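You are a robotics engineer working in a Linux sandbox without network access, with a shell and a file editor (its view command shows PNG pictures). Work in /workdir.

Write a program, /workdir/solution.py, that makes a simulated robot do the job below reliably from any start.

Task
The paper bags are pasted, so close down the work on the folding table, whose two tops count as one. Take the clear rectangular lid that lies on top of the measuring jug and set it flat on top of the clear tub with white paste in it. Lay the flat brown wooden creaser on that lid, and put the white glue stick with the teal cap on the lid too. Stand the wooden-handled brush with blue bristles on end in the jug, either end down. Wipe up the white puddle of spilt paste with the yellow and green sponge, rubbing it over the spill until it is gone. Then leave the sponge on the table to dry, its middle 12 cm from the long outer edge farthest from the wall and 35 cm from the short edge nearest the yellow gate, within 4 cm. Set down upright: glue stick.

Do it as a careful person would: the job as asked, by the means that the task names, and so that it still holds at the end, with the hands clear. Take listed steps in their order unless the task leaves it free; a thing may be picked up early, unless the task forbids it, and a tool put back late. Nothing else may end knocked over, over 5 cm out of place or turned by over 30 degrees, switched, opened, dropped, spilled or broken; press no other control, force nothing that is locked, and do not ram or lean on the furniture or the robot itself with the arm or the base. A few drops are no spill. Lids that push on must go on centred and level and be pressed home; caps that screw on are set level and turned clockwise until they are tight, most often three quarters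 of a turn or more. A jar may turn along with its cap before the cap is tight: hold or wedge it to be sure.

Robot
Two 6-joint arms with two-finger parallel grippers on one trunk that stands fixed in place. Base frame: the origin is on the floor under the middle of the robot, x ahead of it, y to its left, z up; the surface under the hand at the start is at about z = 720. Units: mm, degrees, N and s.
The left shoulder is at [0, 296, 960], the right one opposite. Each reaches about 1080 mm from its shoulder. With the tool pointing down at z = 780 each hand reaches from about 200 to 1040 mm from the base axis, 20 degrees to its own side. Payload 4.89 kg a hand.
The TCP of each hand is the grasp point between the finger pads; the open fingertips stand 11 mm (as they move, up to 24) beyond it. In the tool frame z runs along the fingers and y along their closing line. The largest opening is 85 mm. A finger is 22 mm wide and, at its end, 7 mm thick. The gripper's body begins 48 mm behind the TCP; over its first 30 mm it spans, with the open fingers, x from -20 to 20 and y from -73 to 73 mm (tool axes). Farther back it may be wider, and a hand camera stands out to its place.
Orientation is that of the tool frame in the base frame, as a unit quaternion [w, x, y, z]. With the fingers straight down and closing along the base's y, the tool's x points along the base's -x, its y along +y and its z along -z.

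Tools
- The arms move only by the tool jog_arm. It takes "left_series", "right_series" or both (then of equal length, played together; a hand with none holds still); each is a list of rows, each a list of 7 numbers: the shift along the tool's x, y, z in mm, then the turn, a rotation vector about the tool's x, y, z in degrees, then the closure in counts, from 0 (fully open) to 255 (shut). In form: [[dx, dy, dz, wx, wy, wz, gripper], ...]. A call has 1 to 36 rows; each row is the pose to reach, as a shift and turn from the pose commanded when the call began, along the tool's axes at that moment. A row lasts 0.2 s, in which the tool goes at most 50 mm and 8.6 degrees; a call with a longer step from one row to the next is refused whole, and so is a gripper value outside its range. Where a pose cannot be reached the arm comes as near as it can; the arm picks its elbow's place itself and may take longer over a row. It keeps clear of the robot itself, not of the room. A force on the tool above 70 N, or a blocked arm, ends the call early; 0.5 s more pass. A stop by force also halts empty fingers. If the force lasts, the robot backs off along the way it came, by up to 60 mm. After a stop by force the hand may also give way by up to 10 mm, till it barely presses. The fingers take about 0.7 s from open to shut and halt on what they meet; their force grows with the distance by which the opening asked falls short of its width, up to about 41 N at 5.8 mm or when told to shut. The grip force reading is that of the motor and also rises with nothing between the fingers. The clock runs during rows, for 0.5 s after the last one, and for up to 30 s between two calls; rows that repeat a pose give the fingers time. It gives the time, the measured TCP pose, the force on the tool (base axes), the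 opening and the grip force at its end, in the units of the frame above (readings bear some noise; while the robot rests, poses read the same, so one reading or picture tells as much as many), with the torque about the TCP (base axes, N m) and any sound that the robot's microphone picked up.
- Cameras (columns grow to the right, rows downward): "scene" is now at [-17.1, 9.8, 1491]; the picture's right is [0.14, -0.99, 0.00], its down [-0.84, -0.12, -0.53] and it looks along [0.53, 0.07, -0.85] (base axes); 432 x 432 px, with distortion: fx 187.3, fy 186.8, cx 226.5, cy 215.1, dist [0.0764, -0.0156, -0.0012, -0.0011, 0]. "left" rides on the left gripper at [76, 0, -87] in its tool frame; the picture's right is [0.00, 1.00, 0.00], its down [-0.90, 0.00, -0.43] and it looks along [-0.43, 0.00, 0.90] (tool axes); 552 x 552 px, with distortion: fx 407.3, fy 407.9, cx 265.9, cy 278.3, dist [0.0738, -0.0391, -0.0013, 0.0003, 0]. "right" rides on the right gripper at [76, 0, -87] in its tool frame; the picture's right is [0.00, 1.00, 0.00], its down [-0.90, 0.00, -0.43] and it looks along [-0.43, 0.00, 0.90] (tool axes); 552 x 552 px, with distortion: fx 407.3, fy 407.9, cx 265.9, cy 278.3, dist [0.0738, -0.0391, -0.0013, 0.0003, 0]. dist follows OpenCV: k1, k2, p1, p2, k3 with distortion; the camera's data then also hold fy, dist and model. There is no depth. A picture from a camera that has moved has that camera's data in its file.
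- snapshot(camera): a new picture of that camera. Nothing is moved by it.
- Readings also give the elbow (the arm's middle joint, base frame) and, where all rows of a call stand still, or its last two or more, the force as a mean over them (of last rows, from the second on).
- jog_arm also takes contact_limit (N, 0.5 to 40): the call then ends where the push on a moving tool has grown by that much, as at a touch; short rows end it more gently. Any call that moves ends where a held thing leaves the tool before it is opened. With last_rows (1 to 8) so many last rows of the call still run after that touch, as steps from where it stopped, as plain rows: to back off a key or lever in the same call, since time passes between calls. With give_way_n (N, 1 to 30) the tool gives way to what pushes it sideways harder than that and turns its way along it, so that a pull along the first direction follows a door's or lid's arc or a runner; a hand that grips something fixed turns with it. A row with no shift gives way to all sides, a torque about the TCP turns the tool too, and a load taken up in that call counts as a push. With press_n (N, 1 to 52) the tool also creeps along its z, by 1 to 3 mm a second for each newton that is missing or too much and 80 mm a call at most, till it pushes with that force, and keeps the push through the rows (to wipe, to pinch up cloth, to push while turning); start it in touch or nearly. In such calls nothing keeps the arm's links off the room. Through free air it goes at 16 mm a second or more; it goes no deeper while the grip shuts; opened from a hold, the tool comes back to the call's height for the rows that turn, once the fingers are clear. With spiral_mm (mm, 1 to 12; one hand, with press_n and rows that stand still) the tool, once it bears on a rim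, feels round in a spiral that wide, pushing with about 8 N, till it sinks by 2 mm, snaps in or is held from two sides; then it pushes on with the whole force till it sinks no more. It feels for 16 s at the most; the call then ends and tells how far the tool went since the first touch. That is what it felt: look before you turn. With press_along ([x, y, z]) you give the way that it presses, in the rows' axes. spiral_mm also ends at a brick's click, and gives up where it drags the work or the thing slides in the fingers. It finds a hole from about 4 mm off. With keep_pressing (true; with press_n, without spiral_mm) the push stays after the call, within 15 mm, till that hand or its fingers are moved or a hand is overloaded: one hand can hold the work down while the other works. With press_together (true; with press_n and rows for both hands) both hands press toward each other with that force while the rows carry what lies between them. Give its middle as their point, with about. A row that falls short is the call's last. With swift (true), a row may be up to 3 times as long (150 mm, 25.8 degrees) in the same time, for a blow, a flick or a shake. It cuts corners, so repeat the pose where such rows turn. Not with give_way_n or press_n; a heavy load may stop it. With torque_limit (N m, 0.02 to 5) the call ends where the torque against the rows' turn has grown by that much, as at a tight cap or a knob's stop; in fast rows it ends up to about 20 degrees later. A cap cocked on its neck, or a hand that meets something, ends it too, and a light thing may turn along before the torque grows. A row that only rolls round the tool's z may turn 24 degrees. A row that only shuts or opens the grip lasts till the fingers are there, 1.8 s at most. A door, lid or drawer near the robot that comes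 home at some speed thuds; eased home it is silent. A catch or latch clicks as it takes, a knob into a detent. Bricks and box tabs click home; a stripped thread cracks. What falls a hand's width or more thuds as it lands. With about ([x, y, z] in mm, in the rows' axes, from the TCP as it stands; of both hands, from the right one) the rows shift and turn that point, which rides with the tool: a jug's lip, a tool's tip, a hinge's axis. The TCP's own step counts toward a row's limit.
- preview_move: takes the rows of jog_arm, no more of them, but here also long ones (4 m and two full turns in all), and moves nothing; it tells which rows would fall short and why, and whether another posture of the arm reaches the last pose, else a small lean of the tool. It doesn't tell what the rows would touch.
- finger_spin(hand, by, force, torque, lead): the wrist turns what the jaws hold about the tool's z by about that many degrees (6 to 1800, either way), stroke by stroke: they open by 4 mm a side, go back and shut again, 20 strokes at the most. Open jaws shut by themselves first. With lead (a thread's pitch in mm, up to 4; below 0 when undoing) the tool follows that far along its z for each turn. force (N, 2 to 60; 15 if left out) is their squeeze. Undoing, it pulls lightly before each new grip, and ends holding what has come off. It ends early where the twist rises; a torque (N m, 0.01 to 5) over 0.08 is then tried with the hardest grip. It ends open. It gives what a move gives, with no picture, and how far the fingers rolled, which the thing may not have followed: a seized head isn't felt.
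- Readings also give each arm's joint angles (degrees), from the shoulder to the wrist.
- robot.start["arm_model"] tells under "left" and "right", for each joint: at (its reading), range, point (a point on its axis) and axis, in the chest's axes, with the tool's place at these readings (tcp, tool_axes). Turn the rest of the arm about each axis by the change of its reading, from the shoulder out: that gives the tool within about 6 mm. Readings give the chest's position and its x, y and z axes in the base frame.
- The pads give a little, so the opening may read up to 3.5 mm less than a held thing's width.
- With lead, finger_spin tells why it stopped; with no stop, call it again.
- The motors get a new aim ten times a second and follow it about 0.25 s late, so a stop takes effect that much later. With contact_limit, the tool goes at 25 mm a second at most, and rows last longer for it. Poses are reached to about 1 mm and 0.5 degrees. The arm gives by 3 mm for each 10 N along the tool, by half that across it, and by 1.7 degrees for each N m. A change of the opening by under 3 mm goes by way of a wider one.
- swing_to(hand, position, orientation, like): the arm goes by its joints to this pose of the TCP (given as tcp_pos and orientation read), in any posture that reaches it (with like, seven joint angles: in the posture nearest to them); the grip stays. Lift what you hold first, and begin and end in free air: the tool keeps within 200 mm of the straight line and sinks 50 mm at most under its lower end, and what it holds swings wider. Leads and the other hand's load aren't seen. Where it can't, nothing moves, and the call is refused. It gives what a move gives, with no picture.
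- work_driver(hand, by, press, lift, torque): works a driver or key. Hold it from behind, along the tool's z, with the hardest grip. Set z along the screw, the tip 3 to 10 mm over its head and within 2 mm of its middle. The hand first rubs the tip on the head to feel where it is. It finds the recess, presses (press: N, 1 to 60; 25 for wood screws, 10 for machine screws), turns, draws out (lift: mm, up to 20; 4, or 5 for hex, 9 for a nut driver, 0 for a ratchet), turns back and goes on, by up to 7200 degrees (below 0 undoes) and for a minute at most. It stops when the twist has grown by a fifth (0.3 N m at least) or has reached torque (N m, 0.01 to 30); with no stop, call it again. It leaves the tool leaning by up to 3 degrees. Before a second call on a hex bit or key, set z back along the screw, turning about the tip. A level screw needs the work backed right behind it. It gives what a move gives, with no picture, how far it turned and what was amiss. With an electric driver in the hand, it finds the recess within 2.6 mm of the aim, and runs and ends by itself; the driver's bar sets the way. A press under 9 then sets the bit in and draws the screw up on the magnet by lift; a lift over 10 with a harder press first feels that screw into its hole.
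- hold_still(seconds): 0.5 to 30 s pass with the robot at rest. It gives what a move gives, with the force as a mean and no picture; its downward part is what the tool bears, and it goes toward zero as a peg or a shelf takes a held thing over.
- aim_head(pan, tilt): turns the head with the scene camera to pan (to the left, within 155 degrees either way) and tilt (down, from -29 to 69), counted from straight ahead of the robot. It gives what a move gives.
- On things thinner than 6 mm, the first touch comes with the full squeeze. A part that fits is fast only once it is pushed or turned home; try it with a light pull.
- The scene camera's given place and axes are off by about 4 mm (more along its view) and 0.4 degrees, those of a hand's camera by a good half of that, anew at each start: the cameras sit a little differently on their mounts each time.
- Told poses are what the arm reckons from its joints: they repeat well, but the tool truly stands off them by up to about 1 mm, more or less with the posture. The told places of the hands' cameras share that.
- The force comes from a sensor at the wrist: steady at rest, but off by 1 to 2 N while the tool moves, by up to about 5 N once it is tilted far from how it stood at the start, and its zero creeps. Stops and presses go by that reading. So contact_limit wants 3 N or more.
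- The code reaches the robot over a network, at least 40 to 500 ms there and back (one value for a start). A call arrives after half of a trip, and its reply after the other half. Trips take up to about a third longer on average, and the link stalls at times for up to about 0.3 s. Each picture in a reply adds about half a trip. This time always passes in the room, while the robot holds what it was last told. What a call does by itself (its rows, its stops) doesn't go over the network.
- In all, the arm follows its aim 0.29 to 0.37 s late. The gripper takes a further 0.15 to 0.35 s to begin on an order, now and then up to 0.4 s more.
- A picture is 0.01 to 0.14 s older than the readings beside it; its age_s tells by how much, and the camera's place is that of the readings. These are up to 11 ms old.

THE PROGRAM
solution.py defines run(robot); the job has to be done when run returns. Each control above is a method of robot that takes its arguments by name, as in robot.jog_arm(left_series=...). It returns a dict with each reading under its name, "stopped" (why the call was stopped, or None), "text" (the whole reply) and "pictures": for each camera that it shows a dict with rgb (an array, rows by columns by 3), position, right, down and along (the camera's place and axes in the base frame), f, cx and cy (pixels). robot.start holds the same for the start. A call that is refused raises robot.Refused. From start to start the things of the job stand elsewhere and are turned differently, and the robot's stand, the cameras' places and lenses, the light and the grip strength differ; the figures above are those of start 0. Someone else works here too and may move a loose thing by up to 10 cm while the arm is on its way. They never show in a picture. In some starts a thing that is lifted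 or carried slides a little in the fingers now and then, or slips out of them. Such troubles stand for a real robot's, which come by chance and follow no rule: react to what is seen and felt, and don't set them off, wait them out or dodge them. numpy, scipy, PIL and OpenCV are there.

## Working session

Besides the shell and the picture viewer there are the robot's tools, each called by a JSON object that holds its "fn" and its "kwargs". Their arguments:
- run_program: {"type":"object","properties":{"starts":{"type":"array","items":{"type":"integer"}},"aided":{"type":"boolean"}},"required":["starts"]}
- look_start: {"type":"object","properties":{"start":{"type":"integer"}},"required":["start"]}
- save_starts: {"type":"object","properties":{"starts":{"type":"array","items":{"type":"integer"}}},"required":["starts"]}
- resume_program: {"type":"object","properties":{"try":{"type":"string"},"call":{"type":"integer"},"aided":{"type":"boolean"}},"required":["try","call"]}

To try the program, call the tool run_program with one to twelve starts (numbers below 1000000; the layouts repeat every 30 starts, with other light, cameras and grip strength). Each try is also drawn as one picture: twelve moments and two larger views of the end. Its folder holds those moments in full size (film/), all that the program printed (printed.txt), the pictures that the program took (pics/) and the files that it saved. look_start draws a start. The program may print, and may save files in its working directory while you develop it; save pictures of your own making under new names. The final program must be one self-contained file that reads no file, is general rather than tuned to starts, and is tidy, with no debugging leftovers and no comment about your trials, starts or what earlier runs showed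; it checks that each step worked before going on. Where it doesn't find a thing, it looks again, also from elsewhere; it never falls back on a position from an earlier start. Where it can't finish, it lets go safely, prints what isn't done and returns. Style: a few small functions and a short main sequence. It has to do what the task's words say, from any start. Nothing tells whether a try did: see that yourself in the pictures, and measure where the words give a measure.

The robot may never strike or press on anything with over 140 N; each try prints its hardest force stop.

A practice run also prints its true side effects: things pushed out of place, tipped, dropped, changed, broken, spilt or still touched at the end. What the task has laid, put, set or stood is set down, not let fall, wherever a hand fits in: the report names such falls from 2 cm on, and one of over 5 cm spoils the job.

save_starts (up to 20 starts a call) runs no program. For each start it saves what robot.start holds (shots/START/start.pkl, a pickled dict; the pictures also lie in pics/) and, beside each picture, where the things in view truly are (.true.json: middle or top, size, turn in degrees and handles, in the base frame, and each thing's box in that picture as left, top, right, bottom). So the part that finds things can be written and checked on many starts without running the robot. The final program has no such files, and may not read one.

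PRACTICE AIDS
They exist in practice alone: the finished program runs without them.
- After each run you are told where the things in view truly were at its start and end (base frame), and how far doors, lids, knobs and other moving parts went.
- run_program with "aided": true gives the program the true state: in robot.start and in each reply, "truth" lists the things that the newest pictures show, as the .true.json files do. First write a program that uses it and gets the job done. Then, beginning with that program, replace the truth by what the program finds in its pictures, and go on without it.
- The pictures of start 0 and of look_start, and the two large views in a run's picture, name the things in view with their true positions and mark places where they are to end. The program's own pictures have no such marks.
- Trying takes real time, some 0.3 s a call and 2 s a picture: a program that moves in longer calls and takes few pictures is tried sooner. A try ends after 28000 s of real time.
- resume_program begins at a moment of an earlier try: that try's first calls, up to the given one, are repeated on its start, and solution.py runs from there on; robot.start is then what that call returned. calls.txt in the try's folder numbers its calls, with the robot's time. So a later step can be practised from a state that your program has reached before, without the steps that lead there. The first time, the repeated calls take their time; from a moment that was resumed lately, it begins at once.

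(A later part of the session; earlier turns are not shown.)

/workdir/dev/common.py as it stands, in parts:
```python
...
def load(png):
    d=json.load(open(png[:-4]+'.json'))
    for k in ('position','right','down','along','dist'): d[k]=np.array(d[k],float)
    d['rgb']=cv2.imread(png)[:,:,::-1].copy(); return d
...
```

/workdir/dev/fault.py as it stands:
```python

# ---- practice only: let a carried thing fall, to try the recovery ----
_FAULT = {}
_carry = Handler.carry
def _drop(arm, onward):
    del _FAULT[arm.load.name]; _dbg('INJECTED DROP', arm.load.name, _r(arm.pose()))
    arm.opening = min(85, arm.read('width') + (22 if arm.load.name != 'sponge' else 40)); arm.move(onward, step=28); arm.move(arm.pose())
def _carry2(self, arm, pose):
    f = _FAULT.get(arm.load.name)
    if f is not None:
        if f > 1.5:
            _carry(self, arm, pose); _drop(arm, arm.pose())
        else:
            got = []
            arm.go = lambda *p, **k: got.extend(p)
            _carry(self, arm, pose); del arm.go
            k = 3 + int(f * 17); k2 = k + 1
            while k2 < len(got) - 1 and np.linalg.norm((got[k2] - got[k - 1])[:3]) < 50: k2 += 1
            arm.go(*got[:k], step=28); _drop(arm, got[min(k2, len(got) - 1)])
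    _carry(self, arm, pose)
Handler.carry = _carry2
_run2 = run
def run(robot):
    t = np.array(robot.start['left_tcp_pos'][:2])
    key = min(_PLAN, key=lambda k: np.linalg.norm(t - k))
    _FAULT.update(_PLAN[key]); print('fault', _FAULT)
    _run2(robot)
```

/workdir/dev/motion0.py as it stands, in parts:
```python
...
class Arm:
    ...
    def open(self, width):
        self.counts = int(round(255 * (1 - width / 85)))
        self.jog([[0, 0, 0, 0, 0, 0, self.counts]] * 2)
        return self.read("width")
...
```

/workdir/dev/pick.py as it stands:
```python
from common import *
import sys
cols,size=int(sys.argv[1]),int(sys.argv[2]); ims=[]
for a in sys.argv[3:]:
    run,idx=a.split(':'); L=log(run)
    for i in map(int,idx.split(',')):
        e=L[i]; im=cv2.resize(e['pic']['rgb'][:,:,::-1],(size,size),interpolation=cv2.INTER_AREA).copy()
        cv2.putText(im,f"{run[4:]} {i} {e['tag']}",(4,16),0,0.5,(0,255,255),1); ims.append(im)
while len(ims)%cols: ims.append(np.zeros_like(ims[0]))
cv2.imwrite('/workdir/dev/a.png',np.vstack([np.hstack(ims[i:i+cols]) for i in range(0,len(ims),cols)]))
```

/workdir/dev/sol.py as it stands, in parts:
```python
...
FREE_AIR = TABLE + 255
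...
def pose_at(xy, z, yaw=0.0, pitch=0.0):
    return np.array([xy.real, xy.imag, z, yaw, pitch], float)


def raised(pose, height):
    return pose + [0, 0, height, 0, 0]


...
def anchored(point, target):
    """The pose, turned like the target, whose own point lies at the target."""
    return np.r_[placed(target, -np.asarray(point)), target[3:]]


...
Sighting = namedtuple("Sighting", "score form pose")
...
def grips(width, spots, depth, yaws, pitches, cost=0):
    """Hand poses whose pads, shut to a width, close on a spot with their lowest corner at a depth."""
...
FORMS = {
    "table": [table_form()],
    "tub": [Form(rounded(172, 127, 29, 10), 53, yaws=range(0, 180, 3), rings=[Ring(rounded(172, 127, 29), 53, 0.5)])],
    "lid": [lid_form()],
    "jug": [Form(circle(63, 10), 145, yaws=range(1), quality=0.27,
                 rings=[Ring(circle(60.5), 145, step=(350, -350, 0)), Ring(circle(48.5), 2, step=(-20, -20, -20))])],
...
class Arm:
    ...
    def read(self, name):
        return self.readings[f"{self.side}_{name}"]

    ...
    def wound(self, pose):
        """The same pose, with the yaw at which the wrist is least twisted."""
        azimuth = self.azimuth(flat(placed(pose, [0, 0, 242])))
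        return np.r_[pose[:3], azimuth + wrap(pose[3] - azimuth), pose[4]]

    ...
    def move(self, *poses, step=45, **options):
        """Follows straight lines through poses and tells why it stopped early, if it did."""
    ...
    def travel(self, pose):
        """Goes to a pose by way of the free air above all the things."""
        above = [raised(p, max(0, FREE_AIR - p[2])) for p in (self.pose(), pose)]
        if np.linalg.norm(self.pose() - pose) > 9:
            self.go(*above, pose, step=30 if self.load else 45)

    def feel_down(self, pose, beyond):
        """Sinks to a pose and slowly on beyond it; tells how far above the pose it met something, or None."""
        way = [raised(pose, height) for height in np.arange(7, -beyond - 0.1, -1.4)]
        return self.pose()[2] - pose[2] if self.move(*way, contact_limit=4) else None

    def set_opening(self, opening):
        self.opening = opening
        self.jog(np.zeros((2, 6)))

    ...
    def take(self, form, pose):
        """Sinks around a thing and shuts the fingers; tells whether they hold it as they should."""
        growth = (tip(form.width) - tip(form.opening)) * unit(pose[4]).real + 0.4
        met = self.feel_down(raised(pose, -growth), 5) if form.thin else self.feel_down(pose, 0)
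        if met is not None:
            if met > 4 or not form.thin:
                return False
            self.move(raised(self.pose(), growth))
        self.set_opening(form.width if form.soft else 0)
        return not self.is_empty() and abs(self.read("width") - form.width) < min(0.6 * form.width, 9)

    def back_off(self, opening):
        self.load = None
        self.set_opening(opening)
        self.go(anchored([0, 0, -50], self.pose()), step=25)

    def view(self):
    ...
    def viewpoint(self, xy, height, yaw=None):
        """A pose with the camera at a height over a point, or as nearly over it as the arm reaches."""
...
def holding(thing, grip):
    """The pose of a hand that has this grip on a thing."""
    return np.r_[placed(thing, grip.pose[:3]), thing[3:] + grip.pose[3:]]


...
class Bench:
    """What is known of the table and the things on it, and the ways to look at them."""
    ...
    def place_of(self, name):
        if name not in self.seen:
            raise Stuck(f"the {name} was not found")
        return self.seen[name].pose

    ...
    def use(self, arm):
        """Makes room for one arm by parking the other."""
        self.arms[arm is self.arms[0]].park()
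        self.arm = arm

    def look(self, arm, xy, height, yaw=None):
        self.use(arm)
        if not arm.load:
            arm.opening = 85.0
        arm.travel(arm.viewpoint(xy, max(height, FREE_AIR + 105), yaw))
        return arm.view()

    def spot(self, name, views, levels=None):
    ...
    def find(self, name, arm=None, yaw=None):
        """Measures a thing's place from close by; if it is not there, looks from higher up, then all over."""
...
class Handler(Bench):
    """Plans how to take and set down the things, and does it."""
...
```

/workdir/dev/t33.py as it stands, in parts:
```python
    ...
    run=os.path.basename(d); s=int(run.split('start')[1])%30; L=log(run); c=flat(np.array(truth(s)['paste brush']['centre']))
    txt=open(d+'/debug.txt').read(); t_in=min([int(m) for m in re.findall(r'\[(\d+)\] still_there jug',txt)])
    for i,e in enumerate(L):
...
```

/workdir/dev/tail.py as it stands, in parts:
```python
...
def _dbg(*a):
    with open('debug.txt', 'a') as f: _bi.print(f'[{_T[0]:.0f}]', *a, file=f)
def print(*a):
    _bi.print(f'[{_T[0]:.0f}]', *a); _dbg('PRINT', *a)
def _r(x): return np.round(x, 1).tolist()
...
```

View /workdir/dev/a.png

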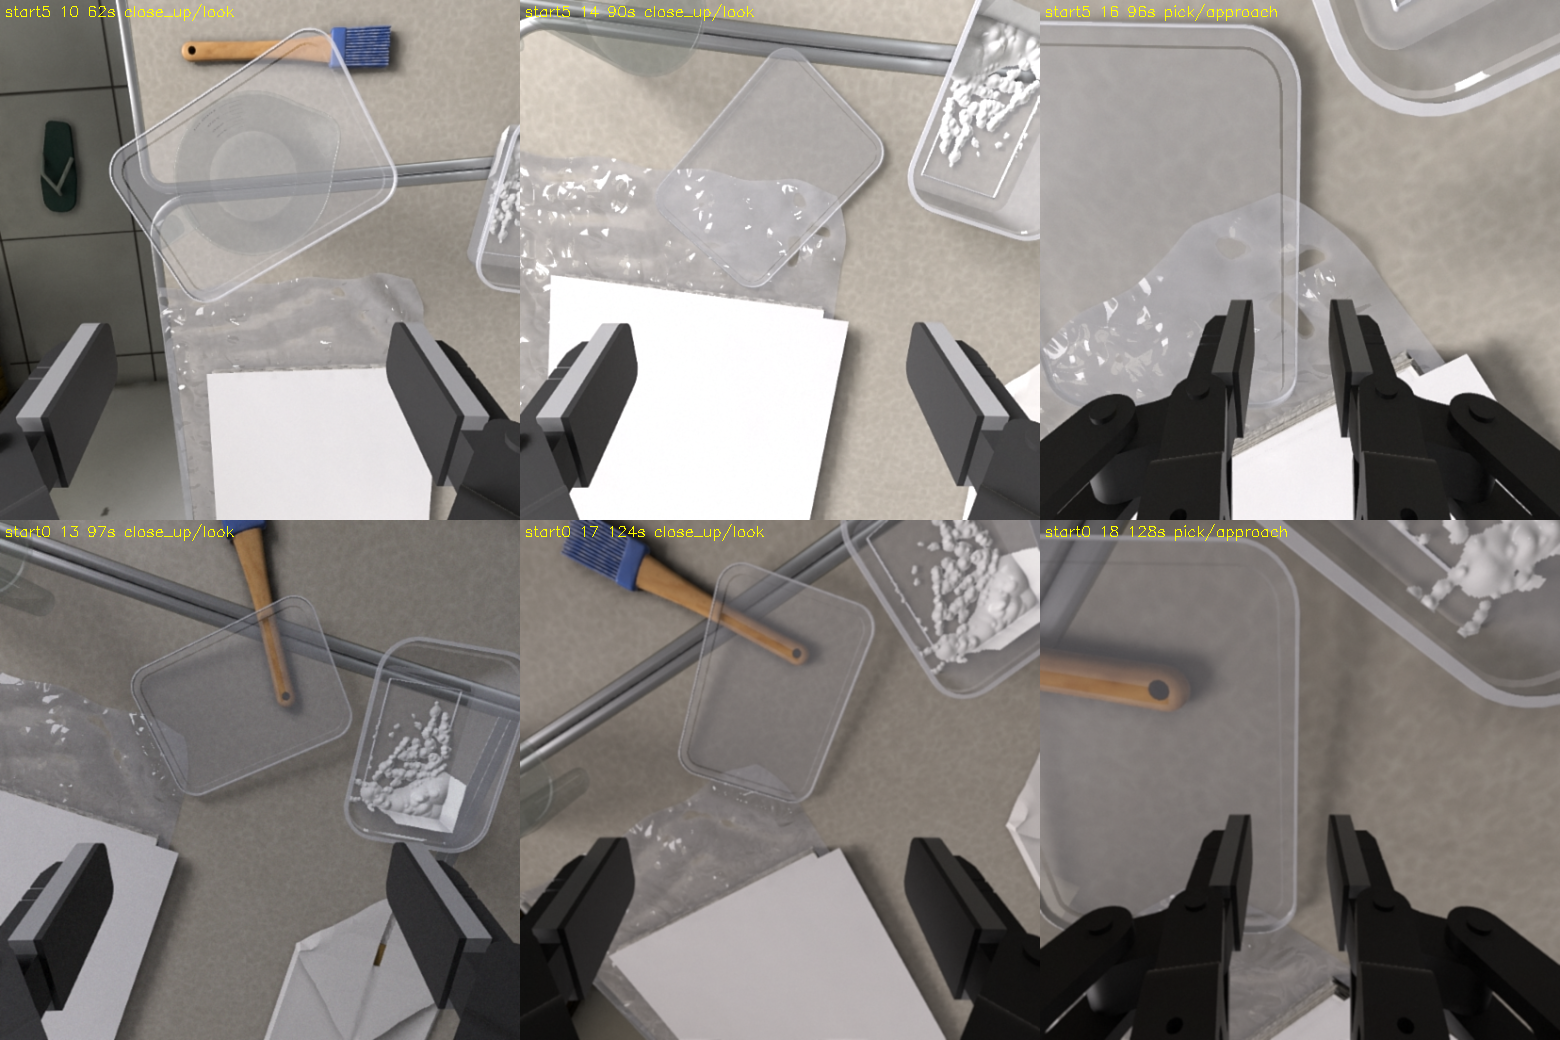

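```bash
cd /workdir; for f in runs/01[3-9]_start*/debug.txt runs/02*_start*/debug.txt; do awk -v f=$f '/INJECTED/{inj=1} /left the tool/{ if(!inj) print f, substr($0,1,130) ; } /PRINT Trying again: the .* slipped/{ if(!inj) print "      ", f, $0; inj=0}' $f; done | sed 's#runs/##; s#/debug.txt##' | cut -c1-190; sed -n '216,260p' runs/021_start0/debug.txt | cut -c1-200
```

```text
013_start8 [199]     #90 r 24 rows  -> [460.2, -171.9, 907.1, 132.1, -29.9] F [1.2, -0.5, 0.1] w 0.0 22.2 stopped in row 10 (right hand): the
       013_start8 [199] PRINT Trying again: the brush slipped out of the fingers
       016_start40 [92] PRINT Trying again: the lid slipped out of the fingers
018_start31 [135]     #48 l 16 rows  -> [660.4, 387.3, 756.7, 38.1, -0.0] F [-0.3, 0.5, -0.4] w 15.6 0.2 stopped in row 4 (left hand): the hel
       018_start31 [135] PRINT Trying again: the creaser slipped out of the fingers
018_start31 [240]     #91 r 22 rows  -> [597.9, -10.2, 888.3, 37.9, -30.0] F [0.1, 0.8, 0.4] w 0.0 21.8 stopped in row 9 (right hand): the hel
       018_start31 [240] PRINT Trying again: the brush slipped out of the fingers
018_start36 [103]     #47 r 18 rows  -> [636.1, 96.1, 754.9, 35.9, 0.1] F [1.7, -0.3, 1.3] w 19.6 2.2 stopped in row 4 (right hand): the held 
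       018_start36 [103] PRINT Trying again: the creaser slipped out of the fingers
018_start36 [125]     #59 r 16 rows  -> [645.2, 91.7, 754.8, 40.0, -0.1] F [1.2, 0.0, -1.4] w 19.2 2.2 stopped in row 4 (right hand): the held
       018_start36 [125] PRINT Trying again: the creaser slipped out of the fingers
018_start36 [147]     #71 r 16 rows  -> [649.9, 88.1, 754.5, 44.0, -0.1] F [-0.2, 1.4, -1.5] w 3.1 1.8 stopped in row 4 (right hand): the held
       018_start36 [147] PRINT Trying again: the creaser slipped out of the fingers
018_start36 [170]     #83 r 17 rows  -> [656.0, 82.5, 753.6, 48.0, 0.0] F [0.9, -0.5, 0.5] w 15.6 0.1 stopped in row 4 (right hand): the held 
       018_start36 [170] PRINT Trying again: the creaser slipped out of the fingers
018_start36 [192]     #95 r 15 rows  -> [657.7, 83.0, 752.8, 54.1, 0.0] F [-2.4, -2.4, 14.9] w 16.1 0.0 stopped in row 4 (right hand): the hel
       018_start36 [192] PRINT Trying again: the creaser slipped out of the fingers
018_start36 [215]     #107 r 17 rows  -> [669.3, 79.9, 755.6, 57.6, 0.1] F [0.6, 0.7, -1.4] w 16.8 1.6 stopped in row 4 (right hand): the held
       018_start36 [215] PRINT Trying again: the creaser slipped out of the fingers
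018_start36 [237]     #119 r 19 rows  -> [677.9, 77.0, 754.3, 62.1, 0.1] F [1.0, 0.7, 1.4] w 21.6 1.6 stopped in row 4 (right hand): the held 
       018_start36 [237] PRINT Trying again: the creaser slipped out of the fingers
018_start36 [260]     #131 r 20 rows  -> [684.0, 77.7, 750.8, 66.0, -0.0] F [-0.2, 0.2, 0.4] w 35.2 1.4 stopped in row 4 (right hand): the hel
       018_start36 [260] PRINT Trying again: the creaser slipped out of the fingers
020_start10 [130]     #54 r 28 rows  -> [664.2, -72.7, 920.7, -24.2, -0.3] F [-0.5, 0.6, -0.5] w 0.0 35.2 stopped in row 15 (right hand): the 
       020_start10 [130] PRINT Trying again: the lid slipped out of the fingers
021_start0 [87]     #32 r 24 rows  -> [601.1, -144.6, 836.4, -44.3, -0.3] F [-0.4, 0.4, 0.6] w 0.0 32.9 stopped in row 17 (right hand): the h
       021_start0 [87] PRINT Trying again: the lid slipped out of the fingers
021_start0 [508]     #213 r 27 rows  -> [541.0, -136.0, 865.0, 86.2, -29.8] F [0.1, 0.1, 0.5] w 0.0 33.4 stopped in row 8 (right hand): the h
       021_start0 [508] PRINT Trying again: the brush slipped out of the fingers
021_start5 [974]     #432 r 36 rows  -> [554.2, -294.3, 920.7, 144.5, -45.2] F [-0.4, 1.8, 1.2] w 0.0 35.7 stopped in row 9 (right hand): the
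       021_start5 [974] PRINT Trying again: the brush slipped out of the fingers
[320] plan_grip lid left cost 1905 [702.2, -62.2, 747.6, -50.6, 0.0] gaps [ 28. 145. 129.  inf  27.  inf  inf  89.] w2
[326]     #132 r 14 rows  -> [419.1, -460.0, 1080.1, -0.0, 0.1] F [0.2, 0.5, 1.0] w 85.2 0.0  
[330]     #133 l 20 rows  -> [702.0, -62.0, 796.4, -50.6, -0.2] F [-0.3, 0.2, 0.2] w 25.7 0.0  
[330]   PIC 43 #134 put/pick/approach
[330] still_there lid True [(1.54, 4.5), (0.45, 9.6)]
[334]     #135 l 10 rows {'contact_limit': 4} -> [701.8, -61.7, 749.6, -50.6, 0.1] F [-0.4, -0.1, 1.2] w 25.7 0.1 stopped in row 8 (left hand): the force on the tool changed by as much as was asked; t
[334] feel_down 2.5
[336]     #136 l 2 rows  -> [701.6, -61.8, 749.9, -50.6, -0.0] F [-0.6, 0.0, 0.8] w 25.7 0.1  
[338]     #137 l 2 rows  -> [701.6, -61.9, 750.0, -50.6, -0.1] F [-0.7, -0.2, 0.4] w 2.4 35.5  
[343]     #138 l 24 rows  -> [637.4, 132.0, 834.7, 7.2, -0.3] F [-0.2, 0.2, 0.1] w 2.4 34.7  
[343]   PIC 44 #139 put/lower/approach
[343] still_there tub True [(1.69, 1.6)]
[347]     #140 l 15 rows {'contact_limit': 4} -> [638.0, 131.5, 801.8, 7.7, 0.4] F [-0.5, 0.5, 1.6] w 2.4 35.3 stopped in row 8 (left hand): the force on the tool changed by as much as was asked; the 
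[347] feel_down 1.2
[349]     #141 l 2 rows  -> [637.9, 131.6, 801.8, 7.7, 0.4] F [-0.5, 0.5, 0.3] w 25.9 0.2  
[350]     #142 l 3 rows  -> [637.3, 131.7, 851.8, 7.7, 0.3] F [-0.7, 0.3, -0.3] w 25.9 0.1  
[353]     #143 l 10 rows  -> [697.0, 47.9, 977.2, -19.7, -13.1] F [-0.3, 1.0, 0.4] w 85.2 0.1  
[353]   PIC 45 #144 find/close_up/look
[353] spot tub form0 score 1.95 [644.3, 66.9, 720.0, 7.2, 0.0]
[353] spot lid form0 score 1.78 [647.2, 65.0, 773.0, 7.5, 0.0]
[353]   PIC 46 #145 find/close_up/look
[353] spot tub form0 score 1.96 [644.3, 67.0, 720.0, 7.2, 0.0]
[353] spot lid form0 score 1.79 [647.2, 65.0, 773.0, 7.5, 0.0]
[353] spot creaser form0 score 4.21 [626.4, 227.7, 720.0, 66.0, 0.0]
[358]     #146 l 7 rows  -> [680.5, 222.3, 978.3, -5.9, -13.2] F [-1.2, -0.4, 0.2] w 85.2 0.0  
[358]   PIC 47 #147 find/close_up/look
[358] spot creaser form0 score 5.43 [626.6, 226.9, 720.0, 66.0, 0.0]
[358] plan_grip creaser left cost 1310 [621.4, 212.8, 737.7, 66.0, 0.0] gaps [ 25.  23.  inf 113. 141. 145.  38. 130.] w67
[363]     #148 l 17 rows  -> [621.3, 213.3, 787.9, 66.0, 0.0] F [-0.7, 0.2, 0.0] w 85.2 0.0  
[363]   PIC 48 #149 put/pick/approach
[363] still_there creaser True [(6.82, 2.2)]
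[368]     #150 l 11 rows {'contact_limit': 4} -> [621.6, 212.7, 730.8, 66.0, 0.0] F [-0.2, -0.1, 0.8] w 85.2 0.5 stopped in row 10 (left hand): the force on the tool changed by as much as was asked; t
[368] feel_down -0.5
[369]     #151 l 2 rows  -> [621.6, 212.8, 737.0, 66.0, 0.0] F [-0.4, 0.1, -0.1] w 85.2 0.0  
[372]     #152 l 2 rows  -> [621.3, 212.7, 737.6, 66.0, 0.0] F [-0.2, 0.1, 0.2] w 66.7 40.7  
[377]     #153 l 24 rows  -> [606.6, 65.9, 829.1, -22.3, -0.1] F [-0.8, 0.2, -0.2] w 66.7 40.6  
[377]   PIC 49 #154 put/lower/approach
[377] still_there lid True [(1.26, 1.4)]
[381]     #155 l 15 rows {'contact_limit': 4} -> [606.7, 66.0, 793.8, -22.8, -0.1] F [-0.2, 0.3, 1.7] w 66.7 40.7 stopped in row 9 (left hand): the force on the tool changed by as much as was asked; t
[381] feel_down -0.4
[383]     #156 l 2 rows  -> [606.7, 66.0, 793.9, -22.8, -0.1] F [-0.6, 0.4, 0.4] w 85.2 0.0  
[385]     #157 l 4 rows  -> [606.7, 66.1, 844.0, -22.8, -0.1] F [-0.2, -0.1, -0.2] w 85.2 0.0  
[387]     #158 l 8 rows  -> [694.9, 48.8, 978.2, -20.0, -12.9] F [-0.1, 0.5, 0.0] w 85.2 0.1  
[387]   PIC 50 #159 find/close_up/look
[387] spot tub form0 score 1.99 [644.3, 66.8, 720.0, 7.1, 0.0]
```

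```bash
cd /workdir; grep -E "feel_down|PRINT|plan_grip|spot glue stick form|INJ|still|contact_limit" runs/021_start3/debug.txt | cut -c1-170 | sed -n '/INJECTED DROP glue/,$p' | head -32; echo; sed -n '/INJECTED DROP glue/,$p' runs/021_start10/debug.txt | cut -c1-170 | head -50
```

```text
[196] INJECTED DROP glue stick [802.4, 59.8, 881.9, -15.6, 29.8]
[198] PRINT Trying again: the glue stick slipped out of the fingers
[218] spot glue stick form1 score 1.26 [920.3, 179.9, 720.0, 354.0, 0.0]
[220] spot glue stick form0 score 1.84 [919.8, 180.1, 720.0, 0.0, 0.0]
[220] plan_grip glue stick left cost 1393 [915.6, 184.3, 805.0, -45.0, 30.0] gaps [ 75.  84.  inf 106.  inf 161.  inf  17.] w25
[224] still_there glue stick False [(0.2, 39.4), (0.15, 68.2)]
[228] spot glue stick form0 score 2.04 [920.1, 179.9, 720.0, 0.0, 0.0]
[228] plan_grip glue stick left cost 1394 [916.0, 184.1, 805.0, -45.0, 30.0] gaps [ 75.  84.  inf 106.  inf 161.  inf  17.] w25
[235]     #96 l 7 rows {'contact_limit': 4} -> [916.5, 183.9, 804.9, -44.8, 29.9] F [1.2, -0.1, 0.4] w 55.2 0.0  
[235] feel_down None
[241] PRINT Trying again: the fingers missed the glue stick
[258] spot glue stick form0 score 2.20 [920.5, 179.7, 720.0, 0.0, 0.0]
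[258] plan_grip glue stick left cost 1400 [915.5, 182.6, 805.0, -30.0, 30.0] gaps [ 84.  87.  inf 117.  inf 139.  inf  12.] w25
[262] still_there glue stick False [(0.19, 36.2), (0.15, 70.0)]
[264] spot glue stick form0 score 2.06 [920.2, 179.5, 720.0, 0.0, 0.0]
[264] plan_grip glue stick left cost 1399 [915.1, 182.5, 805.0, -30.0, 30.0] gaps [ 84.  88.  inf 117.  inf 139.  inf  13.] w25
[272]     #111 l 7 rows {'contact_limit': 4} -> [914.9, 182.9, 805.2, -29.8, 29.8] F [0.8, -0.2, 0.4] w 54.8 0.1  
[272] feel_down None
[278] PRINT Trying again: the fingers missed the glue stick
[286] spot glue stick form1 score 2.14 [923.1, 187.4, 720.0, 356.0, 0.0]
[295] spot glue stick form0 score 1.98 [920.3, 181.5, 720.0, 0.0, 0.0]
[295] plan_grip glue stick left cost 1415 [917.4, 186.5, 805.0, -60.0, 30.0] gaps [ 77.  88.  inf  97.  inf 187.  inf  10.] w25
[300] still_there glue stick False [(0.21, 43.4), (0.15, 65.9)]
[303] spot glue stick form0 score 2.09 [920.5, 179.9, 720.0, 0.0, 0.0]
[303] plan_grip glue stick left cost 1425 [917.5, 185.0, 805.0, -60.0, 30.0] gaps [ 76.  87.  inf  96.  inf 187.  inf   9.] w25
[312]     #126 l 7 rows {'contact_limit': 4} -> [918.1, 184.5, 805.7, -59.8, 29.9] F [0.3, -0.7, 0.1] w 55.2 0.2  
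[312] feel_down None
[317] PRINT Trying again: the fingers missed the glue stick
[334] spot glue stick form0 score 2.24 [920.5, 180.0, 720.0, 0.0, 0.0]
[334] plan_grip glue stick left cost 1438 [914.8, 181.5, 805.0, -15.0, 30.0] gaps [ 86.  92.  inf 125.  inf 117.  inf   4.] w25
[338] still_there glue stick False [(0.18, 33.8), (0.15, 70.3)]
[340] spot glue stick form0 score 2.13 [920.5, 179.7, 720.0, 0.0, 0.0]

[151] INJECTED DROP glue stick [755.1, 218.4, 848.3, -80.3, 0.2]
[152]     #63 l 4 rows  -> [747.2, 165.3, 895.2, -74.1, 0.3] F [-0.3, 1.2, -0.3] w 47.1 0.0  
[152] PRINT Trying again: the glue stick slipped out of the fingers
[154]     #64 l 2 rows  -> [747.2, 165.3, 895.2, -74.1, 0.3] F [0.3, 1.4, 0.0] w 55.2 0.1  
[156]     #65 l 4 rows  -> [747.3, 165.4, 945.6, -74.1, 0.2] F [-0.4, 0.3, -0.1] w 55.2 0.2  
[158]     #66 l 11 rows  -> [738.3, 19.6, 977.3, -20.9, -13.1] F [0.6, 0.3, 1.2] w 85.2 0.1  
[158]   PIC 22 #67 find/close_up/look
[158] spot tub form0 score 2.01 [687.3, 39.0, 720.0, 57.4, 0.0]
[158] spot lid form0 score 1.82 [685.0, 40.4, 773.0, 57.4, 0.0]
[158] spot glue stick form1 score 4.67 [823.2, 107.0, 720.0, 124.0, 0.0]
[161]     #68 l 6 rows  -> [821.3, 107.5, 991.9, -12.7, -1.0] F [-0.1, -0.2, 0.8] w 85.2 0.0  
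[161]   PIC 23 #69 find/close_up/look
[161] spot glue stick form1 score 4.37 [822.6, 106.9, 720.0, 124.0, 0.0]
[161] plan_grip glue stick left cost 2369 [803.5, 135.4, 746.6, 124.0, -45.0] gaps [ 7.  2. inf 64. inf inf inf  4.] w25
[168]     #70 l 26 rows  -> [802.7, 135.5, 796.2, 123.8, -45.1] F [-1.3, -0.6, 0.8] w 45.9 0.0  
[168]   PIC 24 #71 put/pick/approach
[168] still_there glue stick True [(7.53, 0.5), (0.2, 42.0)]
[172]     #72 l 7 rows {'contact_limit': 4} -> [803.7, 135.8, 746.4, 124.4, -45.0] F [-1.0, -1.4, 0.9] w 45.9 0.0  
[172] feel_down None
[174]     #73 l 2 rows  -> [803.7, 135.8, 746.4, 124.4, -45.0] F [-1.3, -1.1, 0.9] w 24.8 43.9  
[181]     #74 l 28 rows  -> [748.0, 100.7, 921.6, 27.2, -45.2] F [0.8, -0.8, 0.2] w 24.8 44.0  
[181]   PIC 25 #75 put/lower/approach
[181] still_there lid True [(1.57, 6.9), (1.46, 3.4)]
[185]     #76 l 15 rows  -> [722.9, 65.8, 971.8, 27.6, 45.1] F [-1.2, 2.3, 1.7] w 24.8 44.4  
[193]     #77 l 17 rows {'contact_limit': 4} -> [722.3, 66.6, 848.1, 27.1, 45.0] F [-1.4, 2.0, 2.2] w 24.8 43.5  
[193] feel_down None
[193] PRINT Trying again: the glue stick did not come down where it should
[201]     #78 l 36 rows  -> [793.7, 128.0, 920.6, 113.1, -34.5] F [-0.9, -0.7, 0.1] w 24.5 44.1  
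[204]     #79 l 10 rows  -> [804.6, 135.8, 776.3, 124.6, -45.0] F [-1.1, -0.8, 0.1] w 24.5 44.0  
[207]     #80 l 15 rows {'contact_limit': 4} -> [803.5, 135.5, 748.8, 124.1, -45.0] F [-1.0, -1.5, 0.6] w 24.5 44.0 stopped in row 7 (left hand): the force on the tool ch
[207] feel_down 2.4
[208]     #81 l 2 rows  -> [803.5, 135.5, 748.8, 124.1, -45.0] F [-1.5, -0.9, 0.0] w 45.9 0.1  
[210]     #82 l 3 rows  -> [783.4, 164.6, 783.9, 124.1, -45.0] F [-1.1, -1.2, -0.5] w 45.9 0.1  
[216]     #83 l 27 rows  -> [738.5, 20.4, 979.1, -20.8, -13.1] F [0.3, 0.7, 0.7] w 85.2 0.0  
[216]   PIC 26 #84 find/close_up/look
[216] spot tub form0 score 2.00 [687.2, 39.0, 720.0, 57.3, 0.0]
[216] spot lid form0 score 1.84 [684.9, 40.6, 773.0, 57.5, 0.0]
[216] spot glue stick form1 score 4.25 [824.9, 108.6, 720.0, 124.0, 0.0]
[219]     #85 l 6 rows  -> [822.8, 109.1, 991.8, -12.7, -0.9] F [-1.3, 0.0, 0.8] w 85.2 0.1  
[219]   PIC 27 #86 find/close_up/look
[219] spot glue stick form1 score 3.83 [824.0, 108.3, 720.0, 124.0, 0.0]
[219] plan_grip glue stick left cost 2267 [804.8, 136.7, 746.6, 124.0, -45.0] gaps [ 9.  3. inf 66. inf inf inf  5.] w25
[226]     #87 l 26 rows  -> [804.8, 136.5, 795.8, 124.1, -45.1] F [-0.8, -0.8, 0.5] w 45.9 0.0  
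[226]   PIC 28 #88 put/pick/approach
[226] still_there glue stick True [(7.88, 1.2), (0.2, 41.5)]
[230]     #89 l 7 rows {'contact_limit': 4} -> [804.8, 136.6, 746.8, 124.2, -45.0] F [-1.7, -1.1, 0.6] w 45.9 0.0  
[230] feel_down None
[232]     #90 l 2 rows  -> [804.8, 136.6, 746.8, 124.1, -44.9] F [-1.8, -1.1, 0.5] w 24.8 44.4  
[238]     #91 l 26 rows  -> [733.8, 121.8, 921.8, 27.3, -45.0] F [1.0, -0.4, -0.4] w 24.8 43.9  
[238]   PIC 29 #92 put/lower/approach
```

```bash
cd /workdir; sed -n '/INJECTED DROP brush/,$p' runs/021_start8/debug.txt | cut -c1-170 | grep -v "rows  ->" | head -48; cd dev; python t8.py | grep -c "w35"
```

```text
[214] INJECTED DROP brush [570.2, -73.9, 896.1, 94.6, -29.9]
[216] PRINT Trying again: the brush slipped out of the fingers
[222]   PIC 30 #97 find/close_up/look
[222] spot jug form0 score 2.25 [708.7, -107.2, 720.0, -0.4, 0.0]
[224]   PIC 31 #99 find/close_up/look
[224] spot brush form0 score 5.65 [604.7, -148.9, 720.0, 74.0, 0.0]
[224] plan_grip brush right cost 1255 [587.7, -208.2, 745.0, -106.0, -45.0] gaps [ inf  inf  36.  inf  inf 136.  inf  20.] w35
[232]   PIC 32 #101 stand_brush/pick/approach
[232] still_there brush True [(5.95, 3.0)]
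[236]     #102 r 11 rows {'contact_limit': 4} -> [588.6, -208.3, 742.2, -106.0, -44.7] F [-0.3, -1.0, 1.3] w 56.0 0.3 stopped in row 10 (right hand): the force on the too
[236] feel_down -0.2
[246]   PIC 33 #106 stand_brush/lower/approach
[246] still_there jug False []
[249]   PIC 34 #108 find/close_up/look
[249] spot jug NONE
[252]   PIC 35 #110 approach/find/look
[252] spot jug NONE
[252] PRINT Trying again: the jug was not found
[263]     #112 r 15 rows {'contact_limit': 4} -> [588.4, -208.3, 745.1, -105.8, -45.3] F [-0.5, -0.7, 2.0] w 35.8 28.2 stopped in row 9 (right hand): the force on the too
[263] feel_down 0.3
[272]   PIC 36 #116 find/close_up/look
[272] spot jug form0 score 2.22 [708.5, -106.9, 720.0, -0.1, 0.0]
[274]   PIC 37 #118 find/close_up/look
[274] spot brush form0 score 9.48 [605.1, -149.3, 720.0, 74.0, 0.0]
[274] plan_grip brush right cost 1255 [588.1, -208.7, 745.0, -106.0, -45.0] gaps [ inf  inf  36.  inf  inf 136.  inf  20.] w35
[282]   PIC 38 #120 stand_brush/pick/approach
[282] still_there brush True [(8.41, 2.3)]
[286]     #121 r 11 rows {'contact_limit': 4} -> [588.6, -208.6, 741.9, -105.9, -45.3] F [-0.1, -1.0, 1.0] w 56.0 0.2 stopped in row 10 (right hand): the force on the too
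[286] feel_down -0.5
[296]   PIC 39 #125 stand_brush/lower/approach
[296] still_there jug False [(3.5, 7.6), (1.1, 15.1)]
[299]   PIC 40 #127 find/close_up/look
[299] spot jug NONE
[301]   PIC 41 #129 approach/find/look
[301] spot jug NONE
[301] PRINT Trying again: the jug was not found
[313]     #131 r 15 rows {'contact_limit': 4} -> [588.4, -208.5, 744.9, -106.0, -45.2] F [-0.4, -1.0, 1.8] w 35.8 28.5 stopped in row 9 (right hand): the force on the too
[313] feel_down 0.0
[321]   PIC 42 #135 find/close_up/look
[321] spot jug form0 score 2.29 [708.5, -106.8, 720.0, -1.2, 0.0]
[324]   PIC 43 #137 find/close_up/look
[324] spot brush form0 score 8.32 [605.1, -148.9, 720.0, 74.0, 0.0]
[324] plan_grip brush right cost 1261 [588.1, -208.3, 745.0, -106.0, -45.0] gaps [ inf  inf  36.  inf  inf 136.  inf  20.] w35
[332]   PIC 44 #139 stand_brush/pick/approach
[332] still_there brush True [(8.22, 2.7)]
[336]     #140 r 10 rows {'contact_limit': 4} -> [588.3, -207.7, 742.1, -106.1, -45.1] F [-0.7, -1.2, 1.3] w 56.0 0.1 stopped in row 9 (right hand): the force on the tool
[336] feel_down -0.3
[346]   PIC 45 #144 stand_brush/lower/approach
4
```

```bash
cd /workdir/dev; python pick.py 3 480 021_start8:30,33,34,35,39,45; sed -n '/INJECTED DROP brush/,$p' ../runs/021_start8/debug.txt | cut -c1-170 | sed -n 12,30p
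```

```text
[224] plan_grip brush right cost 1255 [587.7, -208.2, 745.0, -106.0, -45.0] gaps [ inf  inf  36.  inf  inf 136.  inf  20.] w35
[232]     #100 r 23 rows  -> [587.7, -208.4, 795.0, -106.1, -45.0] F [-0.2, -0.7, 1.0] w 56.0 0.0  
[232]   PIC 32 #101 stand_brush/pick/approach
[232] still_there brush True [(5.95, 3.0)]
[236]     #102 r 11 rows {'contact_limit': 4} -> [588.6, -208.3, 742.2, -106.0, -44.7] F [-0.3, -1.0, 1.3] w 56.0 0.3 stopped in row 10 (right hand): the force on the too
[236] feel_down -0.2
[237]     #103 r 2 rows  -> [588.6, -208.5, 744.6, -106.1, -44.7] F [-0.7, -1.5, 0.5] w 56.0 0.1  
[239]     #104 r 2 rows  -> [588.7, -208.5, 744.8, -106.0, -44.9] F [-0.4, -1.1, 0.8] w 35.8 27.7  
[246]     #105 r 30 rows  -> [686.8, -113.4, 919.6, 14.6, -44.9] F [1.7, -0.8, 0.1] w 35.8 26.9  
[246]   PIC 33 #106 stand_brush/lower/approach
[246] still_there jug False []
[249]     #107 r 9 rows  -> [761.2, -94.5, 1053.9, 14.6, -13.1] F [0.7, -0.3, -0.1] w 35.8 27.7  
[249]   PIC 34 #108 find/close_up/look
[249] spot jug NONE
[252]     #109 r 7 rows  -> [716.9, -105.2, 1163.5, 15.1, -7.2] F [1.0, -0.3, 0.3] w 35.8 27.7  
[252]   PIC 35 #110 approach/find/look
[252] spot jug NONE
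[252] PRINT Trying again: the jug was not found
[260]     #111 r 33 rows  -> [589.6, -207.1, 774.4, -106.3, -44.9] F [-0.4, -0.5, 0.2] w 35.8 27.9  
```

View /workdir/dev/a.png

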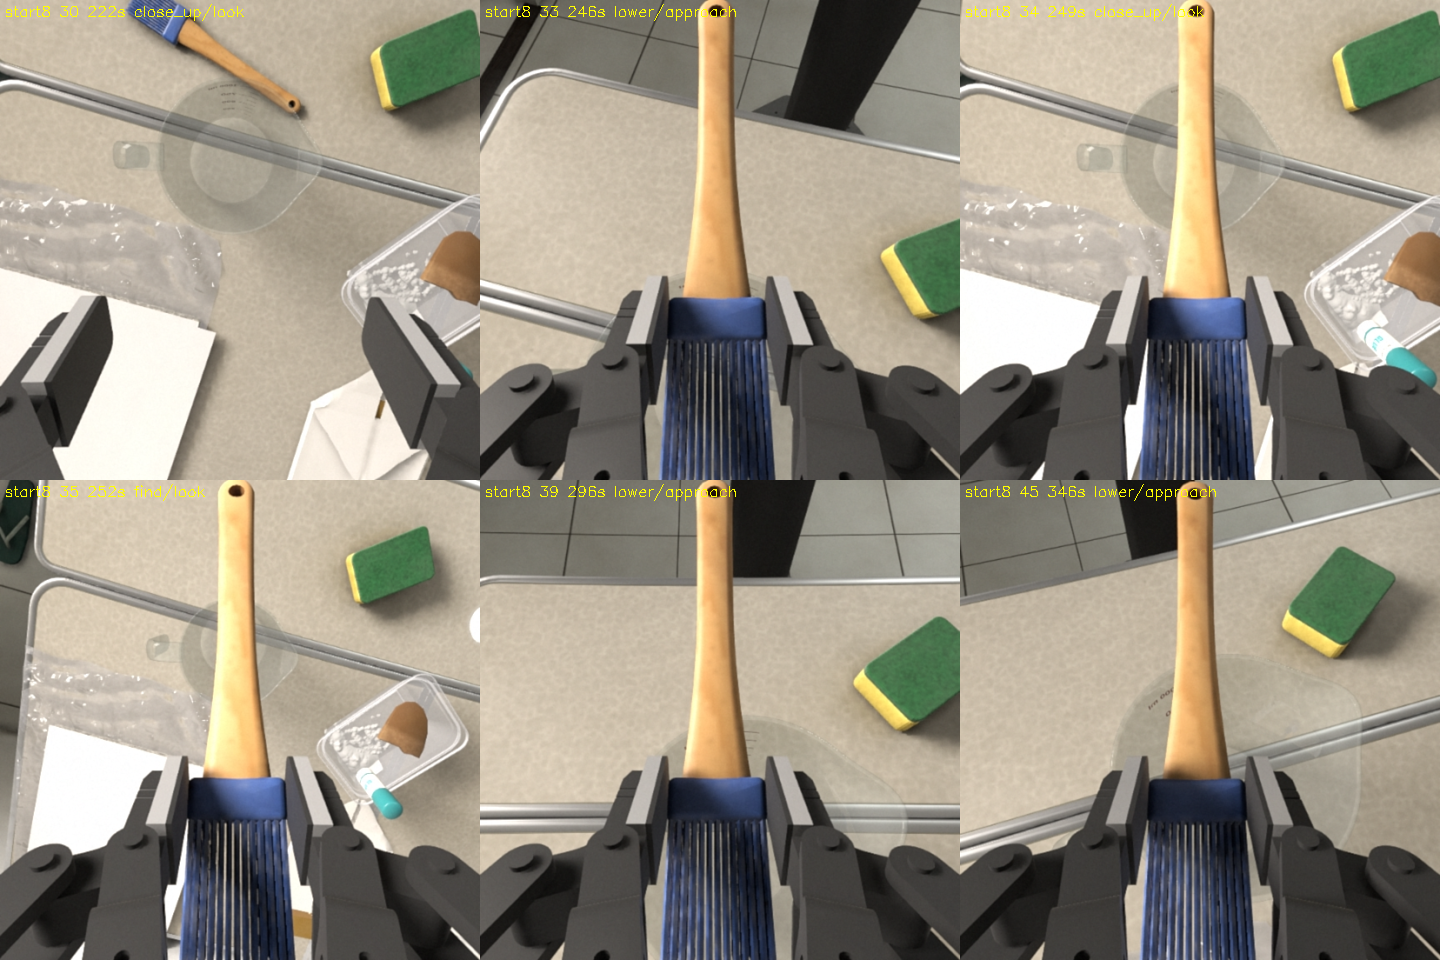

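```bash
cd /workdir; sed -n 30,52p runs/021_start0/calls.txt | cut -c1-150; cat > dev/exp1.py <<'E'

def run(robot):
    b = Handler(robot); arm = b.arms[0]; b.use(arm)
    form = FORMS['lid'][0]
    b.seen['table'] = Sighting(1, FORMS['table'][0], pose_at(761+150j-302-450j, 720))
    b.seen['tub'] = Sighting(1, FORMS['tub'][0], pose_at(645+67j, 720, 7.3))
    b.seen['lid'] = Sighting(1, form, pose_at(654-103j, 720, 131))
    for spot, down in [(-65j, 1.0), (-65j, 2.0), (65j, 1.0), (65j, 2.0), (-65j - 50, -0.4), (-65j - 50, 1.0), (-65j + 50, 1.0), (65j - 50, 1.0), (-90, -0.4), (90, 1.0)]:
        b.find('lid', arm)
        gs = grips(2.4, [spot], 3.8, (0, 180) if np.imag(spot) else (90, 270), (0,))
        pose = min([arm.wound(holding(b.place_of('lid'), g)) for g in gs], key=lambda p: abs(p[3]))
        arm.opening = 26; arm.travel(raised(pose, 40))
        met = arm.feel_down(pose, 5)
        arm.move(raised(arm.pose(), -down)); f = arm.read('force')
        arm.set_opening(0); w = arm.read('width'); z = arm.pose()
        arm.move(raised(z, 4), raised(z, 15), raised(z, 25), step=28); w2 = arm.read('width')
        print(spot, down, 'met', met and round(met, 1), 'F', f, 'w', w, w2, _r(b.place_of('lid')))
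        if w2 > 1: arm.feel_down(z, 3)
        arm.back_off(26)
E
cat dev/sol.py dev/tail.py dev/exp1.py > solution.py
```

```text
30 81.2 s jog_arm
31 83.1 s jog_arm
32 87.2 s jog_arm
33 89.0 s jog_arm
34 90.4 s jog_arm
35 94.1 s jog_arm
36 94.3 s snapshot
37 97.2 s jog_arm
38 97.5 s snapshot
39 102.3 s jog_arm
40 107.2 s jog_arm
41 107.4 s snapshot
42 114.1 s jog_arm
43 115.8 s jog_arm
44 115.9 s snapshot
45 120.6 s jog_arm
46 120.8 s snapshot
47 123.5 s jog_arm
48 123.7 s snapshot
49 127.9 s jog_arm
50 128.1 s snapshot
51 132.0 s jog_arm
52 133.2 s jog_arm
```

{"fn": "resume_program", "kwargs": {"try": "021_start0", "call": 35, "aided": true}}

```text
start 0: the program ran to its end; ended at 292 s after 93 calls; force stops 0; side effects: tub lid was dropped, not set down; sponge was laid on the spill, not wiped over it; tub lid was let fall 8 cm into its place; picture: runs/022_start0/film.png
truly, at the start (base frame, mm): tub lid middle [593.0, -364.0, 868.0], turned 67.0 degrees; paste tub middle [646.0, 68.0, 747.0], turned -173.0 degrees; wooden creaser middle [626.0, 226.0, 724.0], turned 30.0 degrees; glue stick middle [854.0, 260.0, 768.0], turned 28.0 degrees; paste brush middle [557.0, -116.0, 726.0], turned -148.0 degrees; measuring jug middle [599.0, -351.0, 792.0], turned 67.0 degrees; sponge middle [385.0, -2.0, 736.0]; folding table top [761.0, 150.0, 720.0], turned -90.0 degrees
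truly, at the end (base frame, mm): tub lid middle [640.0, -103.0, 730.0], turned 130.0 degrees; paste tub middle [644.0, 71.0, 747.0], turned -166.0 degrees; wooden creaser middle [626.0, 226.0, 724.0], turned 30.0 degrees; glue stick middle [854.0, 260.0, 768.0], turned 28.0 degrees; paste brush middle [557.0, -116.0, 726.0], turned -148.0 degrees; measuring jug middle [598.0, -351.0, 792.0], turned 67.0 degrees; sponge middle [385.0, -2.0, 736.0]; folding table top [761.0, 150.0, 720.0], turned -90.0 degrees; half-made paper bag middle [931.0, 123.0, 724.0]; clear plastic wrapper middle [937.0, -291.0, 720.0]; card bag former middle [980.0, 124.0, 721.0], turned -89.0 degrees
[115] (-0-65j) 1.0 met 2.7 F [-0.8, 0.3, 3.0] w 0.0 0.0 [653.2, -104.3, 720.0, 130.8, 0.0]
[133] (-0-65j) 2.0 met 3.1 F [-1.2, 0.6, 3.3] w 0.0 0.0 [650.1, -106.8, 720.0, 130.5, 0.0]
[151] 65j 1.0 met 5.9 F [0.2, -0.4, 2.2] w 2.4 2.4 [647.0, -109.8, 720.0, 131.2, 0.0]
[172] 65j 2.0 met 5.9 F [-1.5, 0.5, 3.7] w 0.0 0.0 [646.1, -109.9, 720.0, 131.9, 0.0]
[190] (-50-65j) -0.4 met 2.3 F [-0.1, -0.1, 1.3] w 0.0 0.0 [657.4, -107.1, 720.0, 130.3, 0.0]
[208] (-50-65j) 1.0 met 2.3 F [0.0, 0.2, 1.9] w 0.0 0.0 [655.8, -109.0, 720.0, 130.2, 0.0]
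[226] (50-65j) 1.0 met 3.0 F [-0.3, 0.4, 2.5] w 0.0 0.0 [652.1, -111.5, 720.0, 130.0, 0.0]
[244] (-50+65j) 1.0 met 2.5 F [-0.7, -0.5, 2.5] w 2.4 2.4 [649.3, -113.9, 720.0, 130.2, 0.0]
[267] -90 -0.4 met 0.2 F [0.0, -0.4, 0.9] w 0.0 0.0 [646.8, -114.7, 720.0, 130.4, 0.0]
[288] 90 1.0 met 4.9 F [-0.4, -0.6, 1.9] w 0.0 0.0 [642.1, -109.4, 720.0, 130.3, 0.0]
```

```bash
cd /workdir; python - <<'E'
p='dev/sol.py'; s=open(p).read()
s=s.replace("if met > 4 or not form.thin:","if met > 8 or not form.thin:")
old='''        self.use(arm)
        if not arm.load:
            arm.opening = 85.0
        arm.travel(arm.viewpoint(xy, max(height, FREE_AIR + 105), yaw))
        return arm.view()
'''
new='''        """A view from over a point, or from a little aside of it where a load would hide it."""
        self.use(arm)
        pose = arm.viewpoint(xy, max(height, FREE_AIR + 105), yaw)
        if arm.load:
            pose = anchored([0, -90 * arm.sign, 0], pose)
        else:
            arm.opening = 85.0
        arm.travel(pose)
        return arm.view()
'''
assert old in s; s=s.replace(old,new); open(p,'w').write(s)
E
cat >> dev/fault.py <<'E'
E
cat > dev/exp2.py <<'E'

_st0 = Bench.still_there
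_once = set()
def _st1(self, name, view):
    key = (name, self.arm.load and self.arm.load.name)
    if self.arm.load and key not in _once:
        _once.add(key); _dbg('FORCED second look', key); return False
    return _st0(self, name, view)
Bench.still_there = _st1
E
cat dev/sol.py dev/tail.py dev/exp2.py > solution.py; cd dev; python t8.py > t8.out; grep "w35" t8.out | cut -c1-4,140-200
```

```text
0 li9 d85 | bru r c1305 y-148>-15 p-45 w35 g66/60>3 s23>99 | spo 
15 l99 d85 | bru r c1275 y-111>0 p-45 w35 g79/65>1 s52>99 | spo l
21 l d85 | bru r c1259 y70>0 p-45 w35 g51/29>1 s99>28   | spo l c
29 l9 d85 | bru r c1265 y104>0 p-45 w35 g37/88>1 s99>99  | spo l 
```

{"fn": "run_program", "kwargs": {"starts": [15,29,7,12], "aided": true}}

```text
start 15: the program ran to its end; ended at 339 s after 132 calls; force stops 0; side effects: none; picture: runs/023_start15/film.png
truly, at the start (base frame, mm): tub lid middle [648.0, -187.0, 868.0], turned -68.0 degrees; paste tub middle [750.0, 92.0, 747.0], turned -76.0 degrees; wooden creaser middle [635.0, 329.0, 724.0], turned -100.0 degrees; glue stick middle [674.0, 225.0, 768.0], turned -99.0 degrees; paste brush middle [483.0, -266.0, 726.0], turned -111.0 degrees; measuring jug middle [653.0, -201.0, 792.0], turned -68.0 degrees; sponge middle [572.0, 92.0, 736.0]; folding table top [811.0, 150.0, 720.0], turned -90.0 degrees
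truly, at the end (base frame, mm): tub lid middle [752.0, 93.0, 777.0], turned -75.0 degrees; paste tub middle [750.0, 92.0, 747.0], turned -76.0 degrees; wooden creaser middle [756.0, 67.0, 781.0], turned -52.0 degrees; glue stick middle [714.0, 140.0, 825.0], turned -24.0 degrees; paste brush middle [680.0, -184.0, 823.0], turned 0.0 degrees; measuring jug middle [652.0, -201.0, 792.0], turned -68.0 degrees; sponge middle [502.0, -97.0, 736.0]; folding table top [811.0, 150.0, 720.0], turned -90.0 degrees

start 29: the program ran to its end; ended at 382 s after 159 calls; force stops 0; side effects: none; picture: runs/023_start29/film.png
truly, at the start (base frame, mm): tub lid middle [614.0, -260.0, 868.0], turned 43.0 degrees; paste tub middle [655.0, 66.0, 747.0], turned 67.0 degrees; wooden creaser middle [619.0, 347.0, 724.0], turned 5.0 degrees; glue stick middle [806.0, 285.0, 768.0], turned -1.0 degrees; paste brush middle [442.0, -127.0, 726.0], turned 104.0 degrees; measuring jug middle [625.0, -250.0, 792.0], turned 43.0 degrees; sponge middle [473.0, 122.0, 736.0]; folding table top [811.0, 200.0, 720.0], turned -90.0 degrees
truly, at the end (base frame, mm): tub lid middle [658.0, 65.0, 777.0], turned 67.0 degrees; paste tub middle [655.0, 66.0, 747.0], turned 67.0 degrees; wooden creaser middle [642.0, 40.0, 781.0], turned -61.0 degrees; glue stick middle [657.0, 120.0, 825.0], turned 35.0 degrees; paste brush middle [641.0, -244.0, 823.0], turned 30.0 degrees; measuring jug middle [623.0, -251.0, 792.0], turned 42.0 degrees; sponge middle [510.0, -30.0, 736.0]; folding table top [811.0, 200.0, 720.0], turned -90.0 degrees
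[206] Trying again: the brush slipped out of the fingers
[233] Trying again: the brush slipped out of the fingers

start 7: the program ran to its end; ended at 331 s after 132 calls; force stops 0; side effects: none; picture: runs/023_start7/film.png
truly, at the start (base frame, mm): tub lid middle [663.0, -87.0, 868.0], turned -79.0 degrees; paste tub middle [757.0, 134.0, 747.0], turned -64.0 degrees; wooden creaser middle [736.0, 316.0, 724.0], turned -59.0 degrees; glue stick middle [832.0, 308.0, 768.0], turned -177.0 degrees; paste brush middle [500.0, -67.0, 726.0], turned -73.0 degrees; measuring jug middle [666.0, -101.0, 792.0], turned -79.0 degrees; sponge middle [592.0, 136.0, 736.0]; folding table top [811.0, 200.0, 720.0], turned -90.0 degrees
truly, at the end (base frame, mm): tub lid middle [756.0, 134.0, 777.0], turned -65.0 degrees; paste tub middle [757.0, 134.0, 747.0], turned -64.0 degrees; wooden creaser middle [741.0, 157.0, 781.0], turned -43.0 degrees; glue stick middle [757.0, 78.0, 825.0], turned 156.0 degrees; paste brush middle [696.0, -75.0, 823.0], turned -162.0 degrees; measuring jug middle [666.0, -102.0, 792.0], turned -79.0 degrees; sponge middle [509.0, -55.0, 736.0]

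start 12: the program ran to its end; ended at 365 s after 145 calls; force stops 0; side effects: none; picture: runs/023_start12/film.png
truly, at the start (base frame, mm): tub lid middle [641.0, -220.0, 868.0], turned -92.0 degrees; paste tub middle [753.0, 47.0, 747.0], turned 122.0 degrees; wooden creaser middle [658.0, 258.0, 724.0], turned -18.0 degrees; glue stick middle [812.0, 231.0, 768.0], turned -68.0 degrees; paste brush middle [503.0, -307.0, 726.0], turned 76.0 degrees; measuring jug middle [640.0, -235.0, 792.0], turned -92.0 degrees; sponge middle [435.0, 115.0, 736.0]; folding table top [811.0, 200.0, 720.0], turned -90.0 degrees
truly, at the end (base frame, mm): tub lid middle [752.0, 48.0, 777.0], turned -59.0 degrees; paste tub middle [753.0, 47.0, 747.0], turned 122.0 degrees; wooden creaser middle [734.0, 72.0, 781.0], turned -35.0 degrees; glue stick middle [772.0, 17.0, 825.0], turned -136.0 degrees; paste brush middle [685.0, -215.0, 827.0], turned -177.0 degrees; measuring jug middle [640.0, -235.0, 792.0], turned -92.0 degrees; sponge middle [506.0, -45.0, 736.0]; folding table top [811.0, 200.0, 720.0], turned -90.0 degrees
[216] Trying again: the fingers missed the brush
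```

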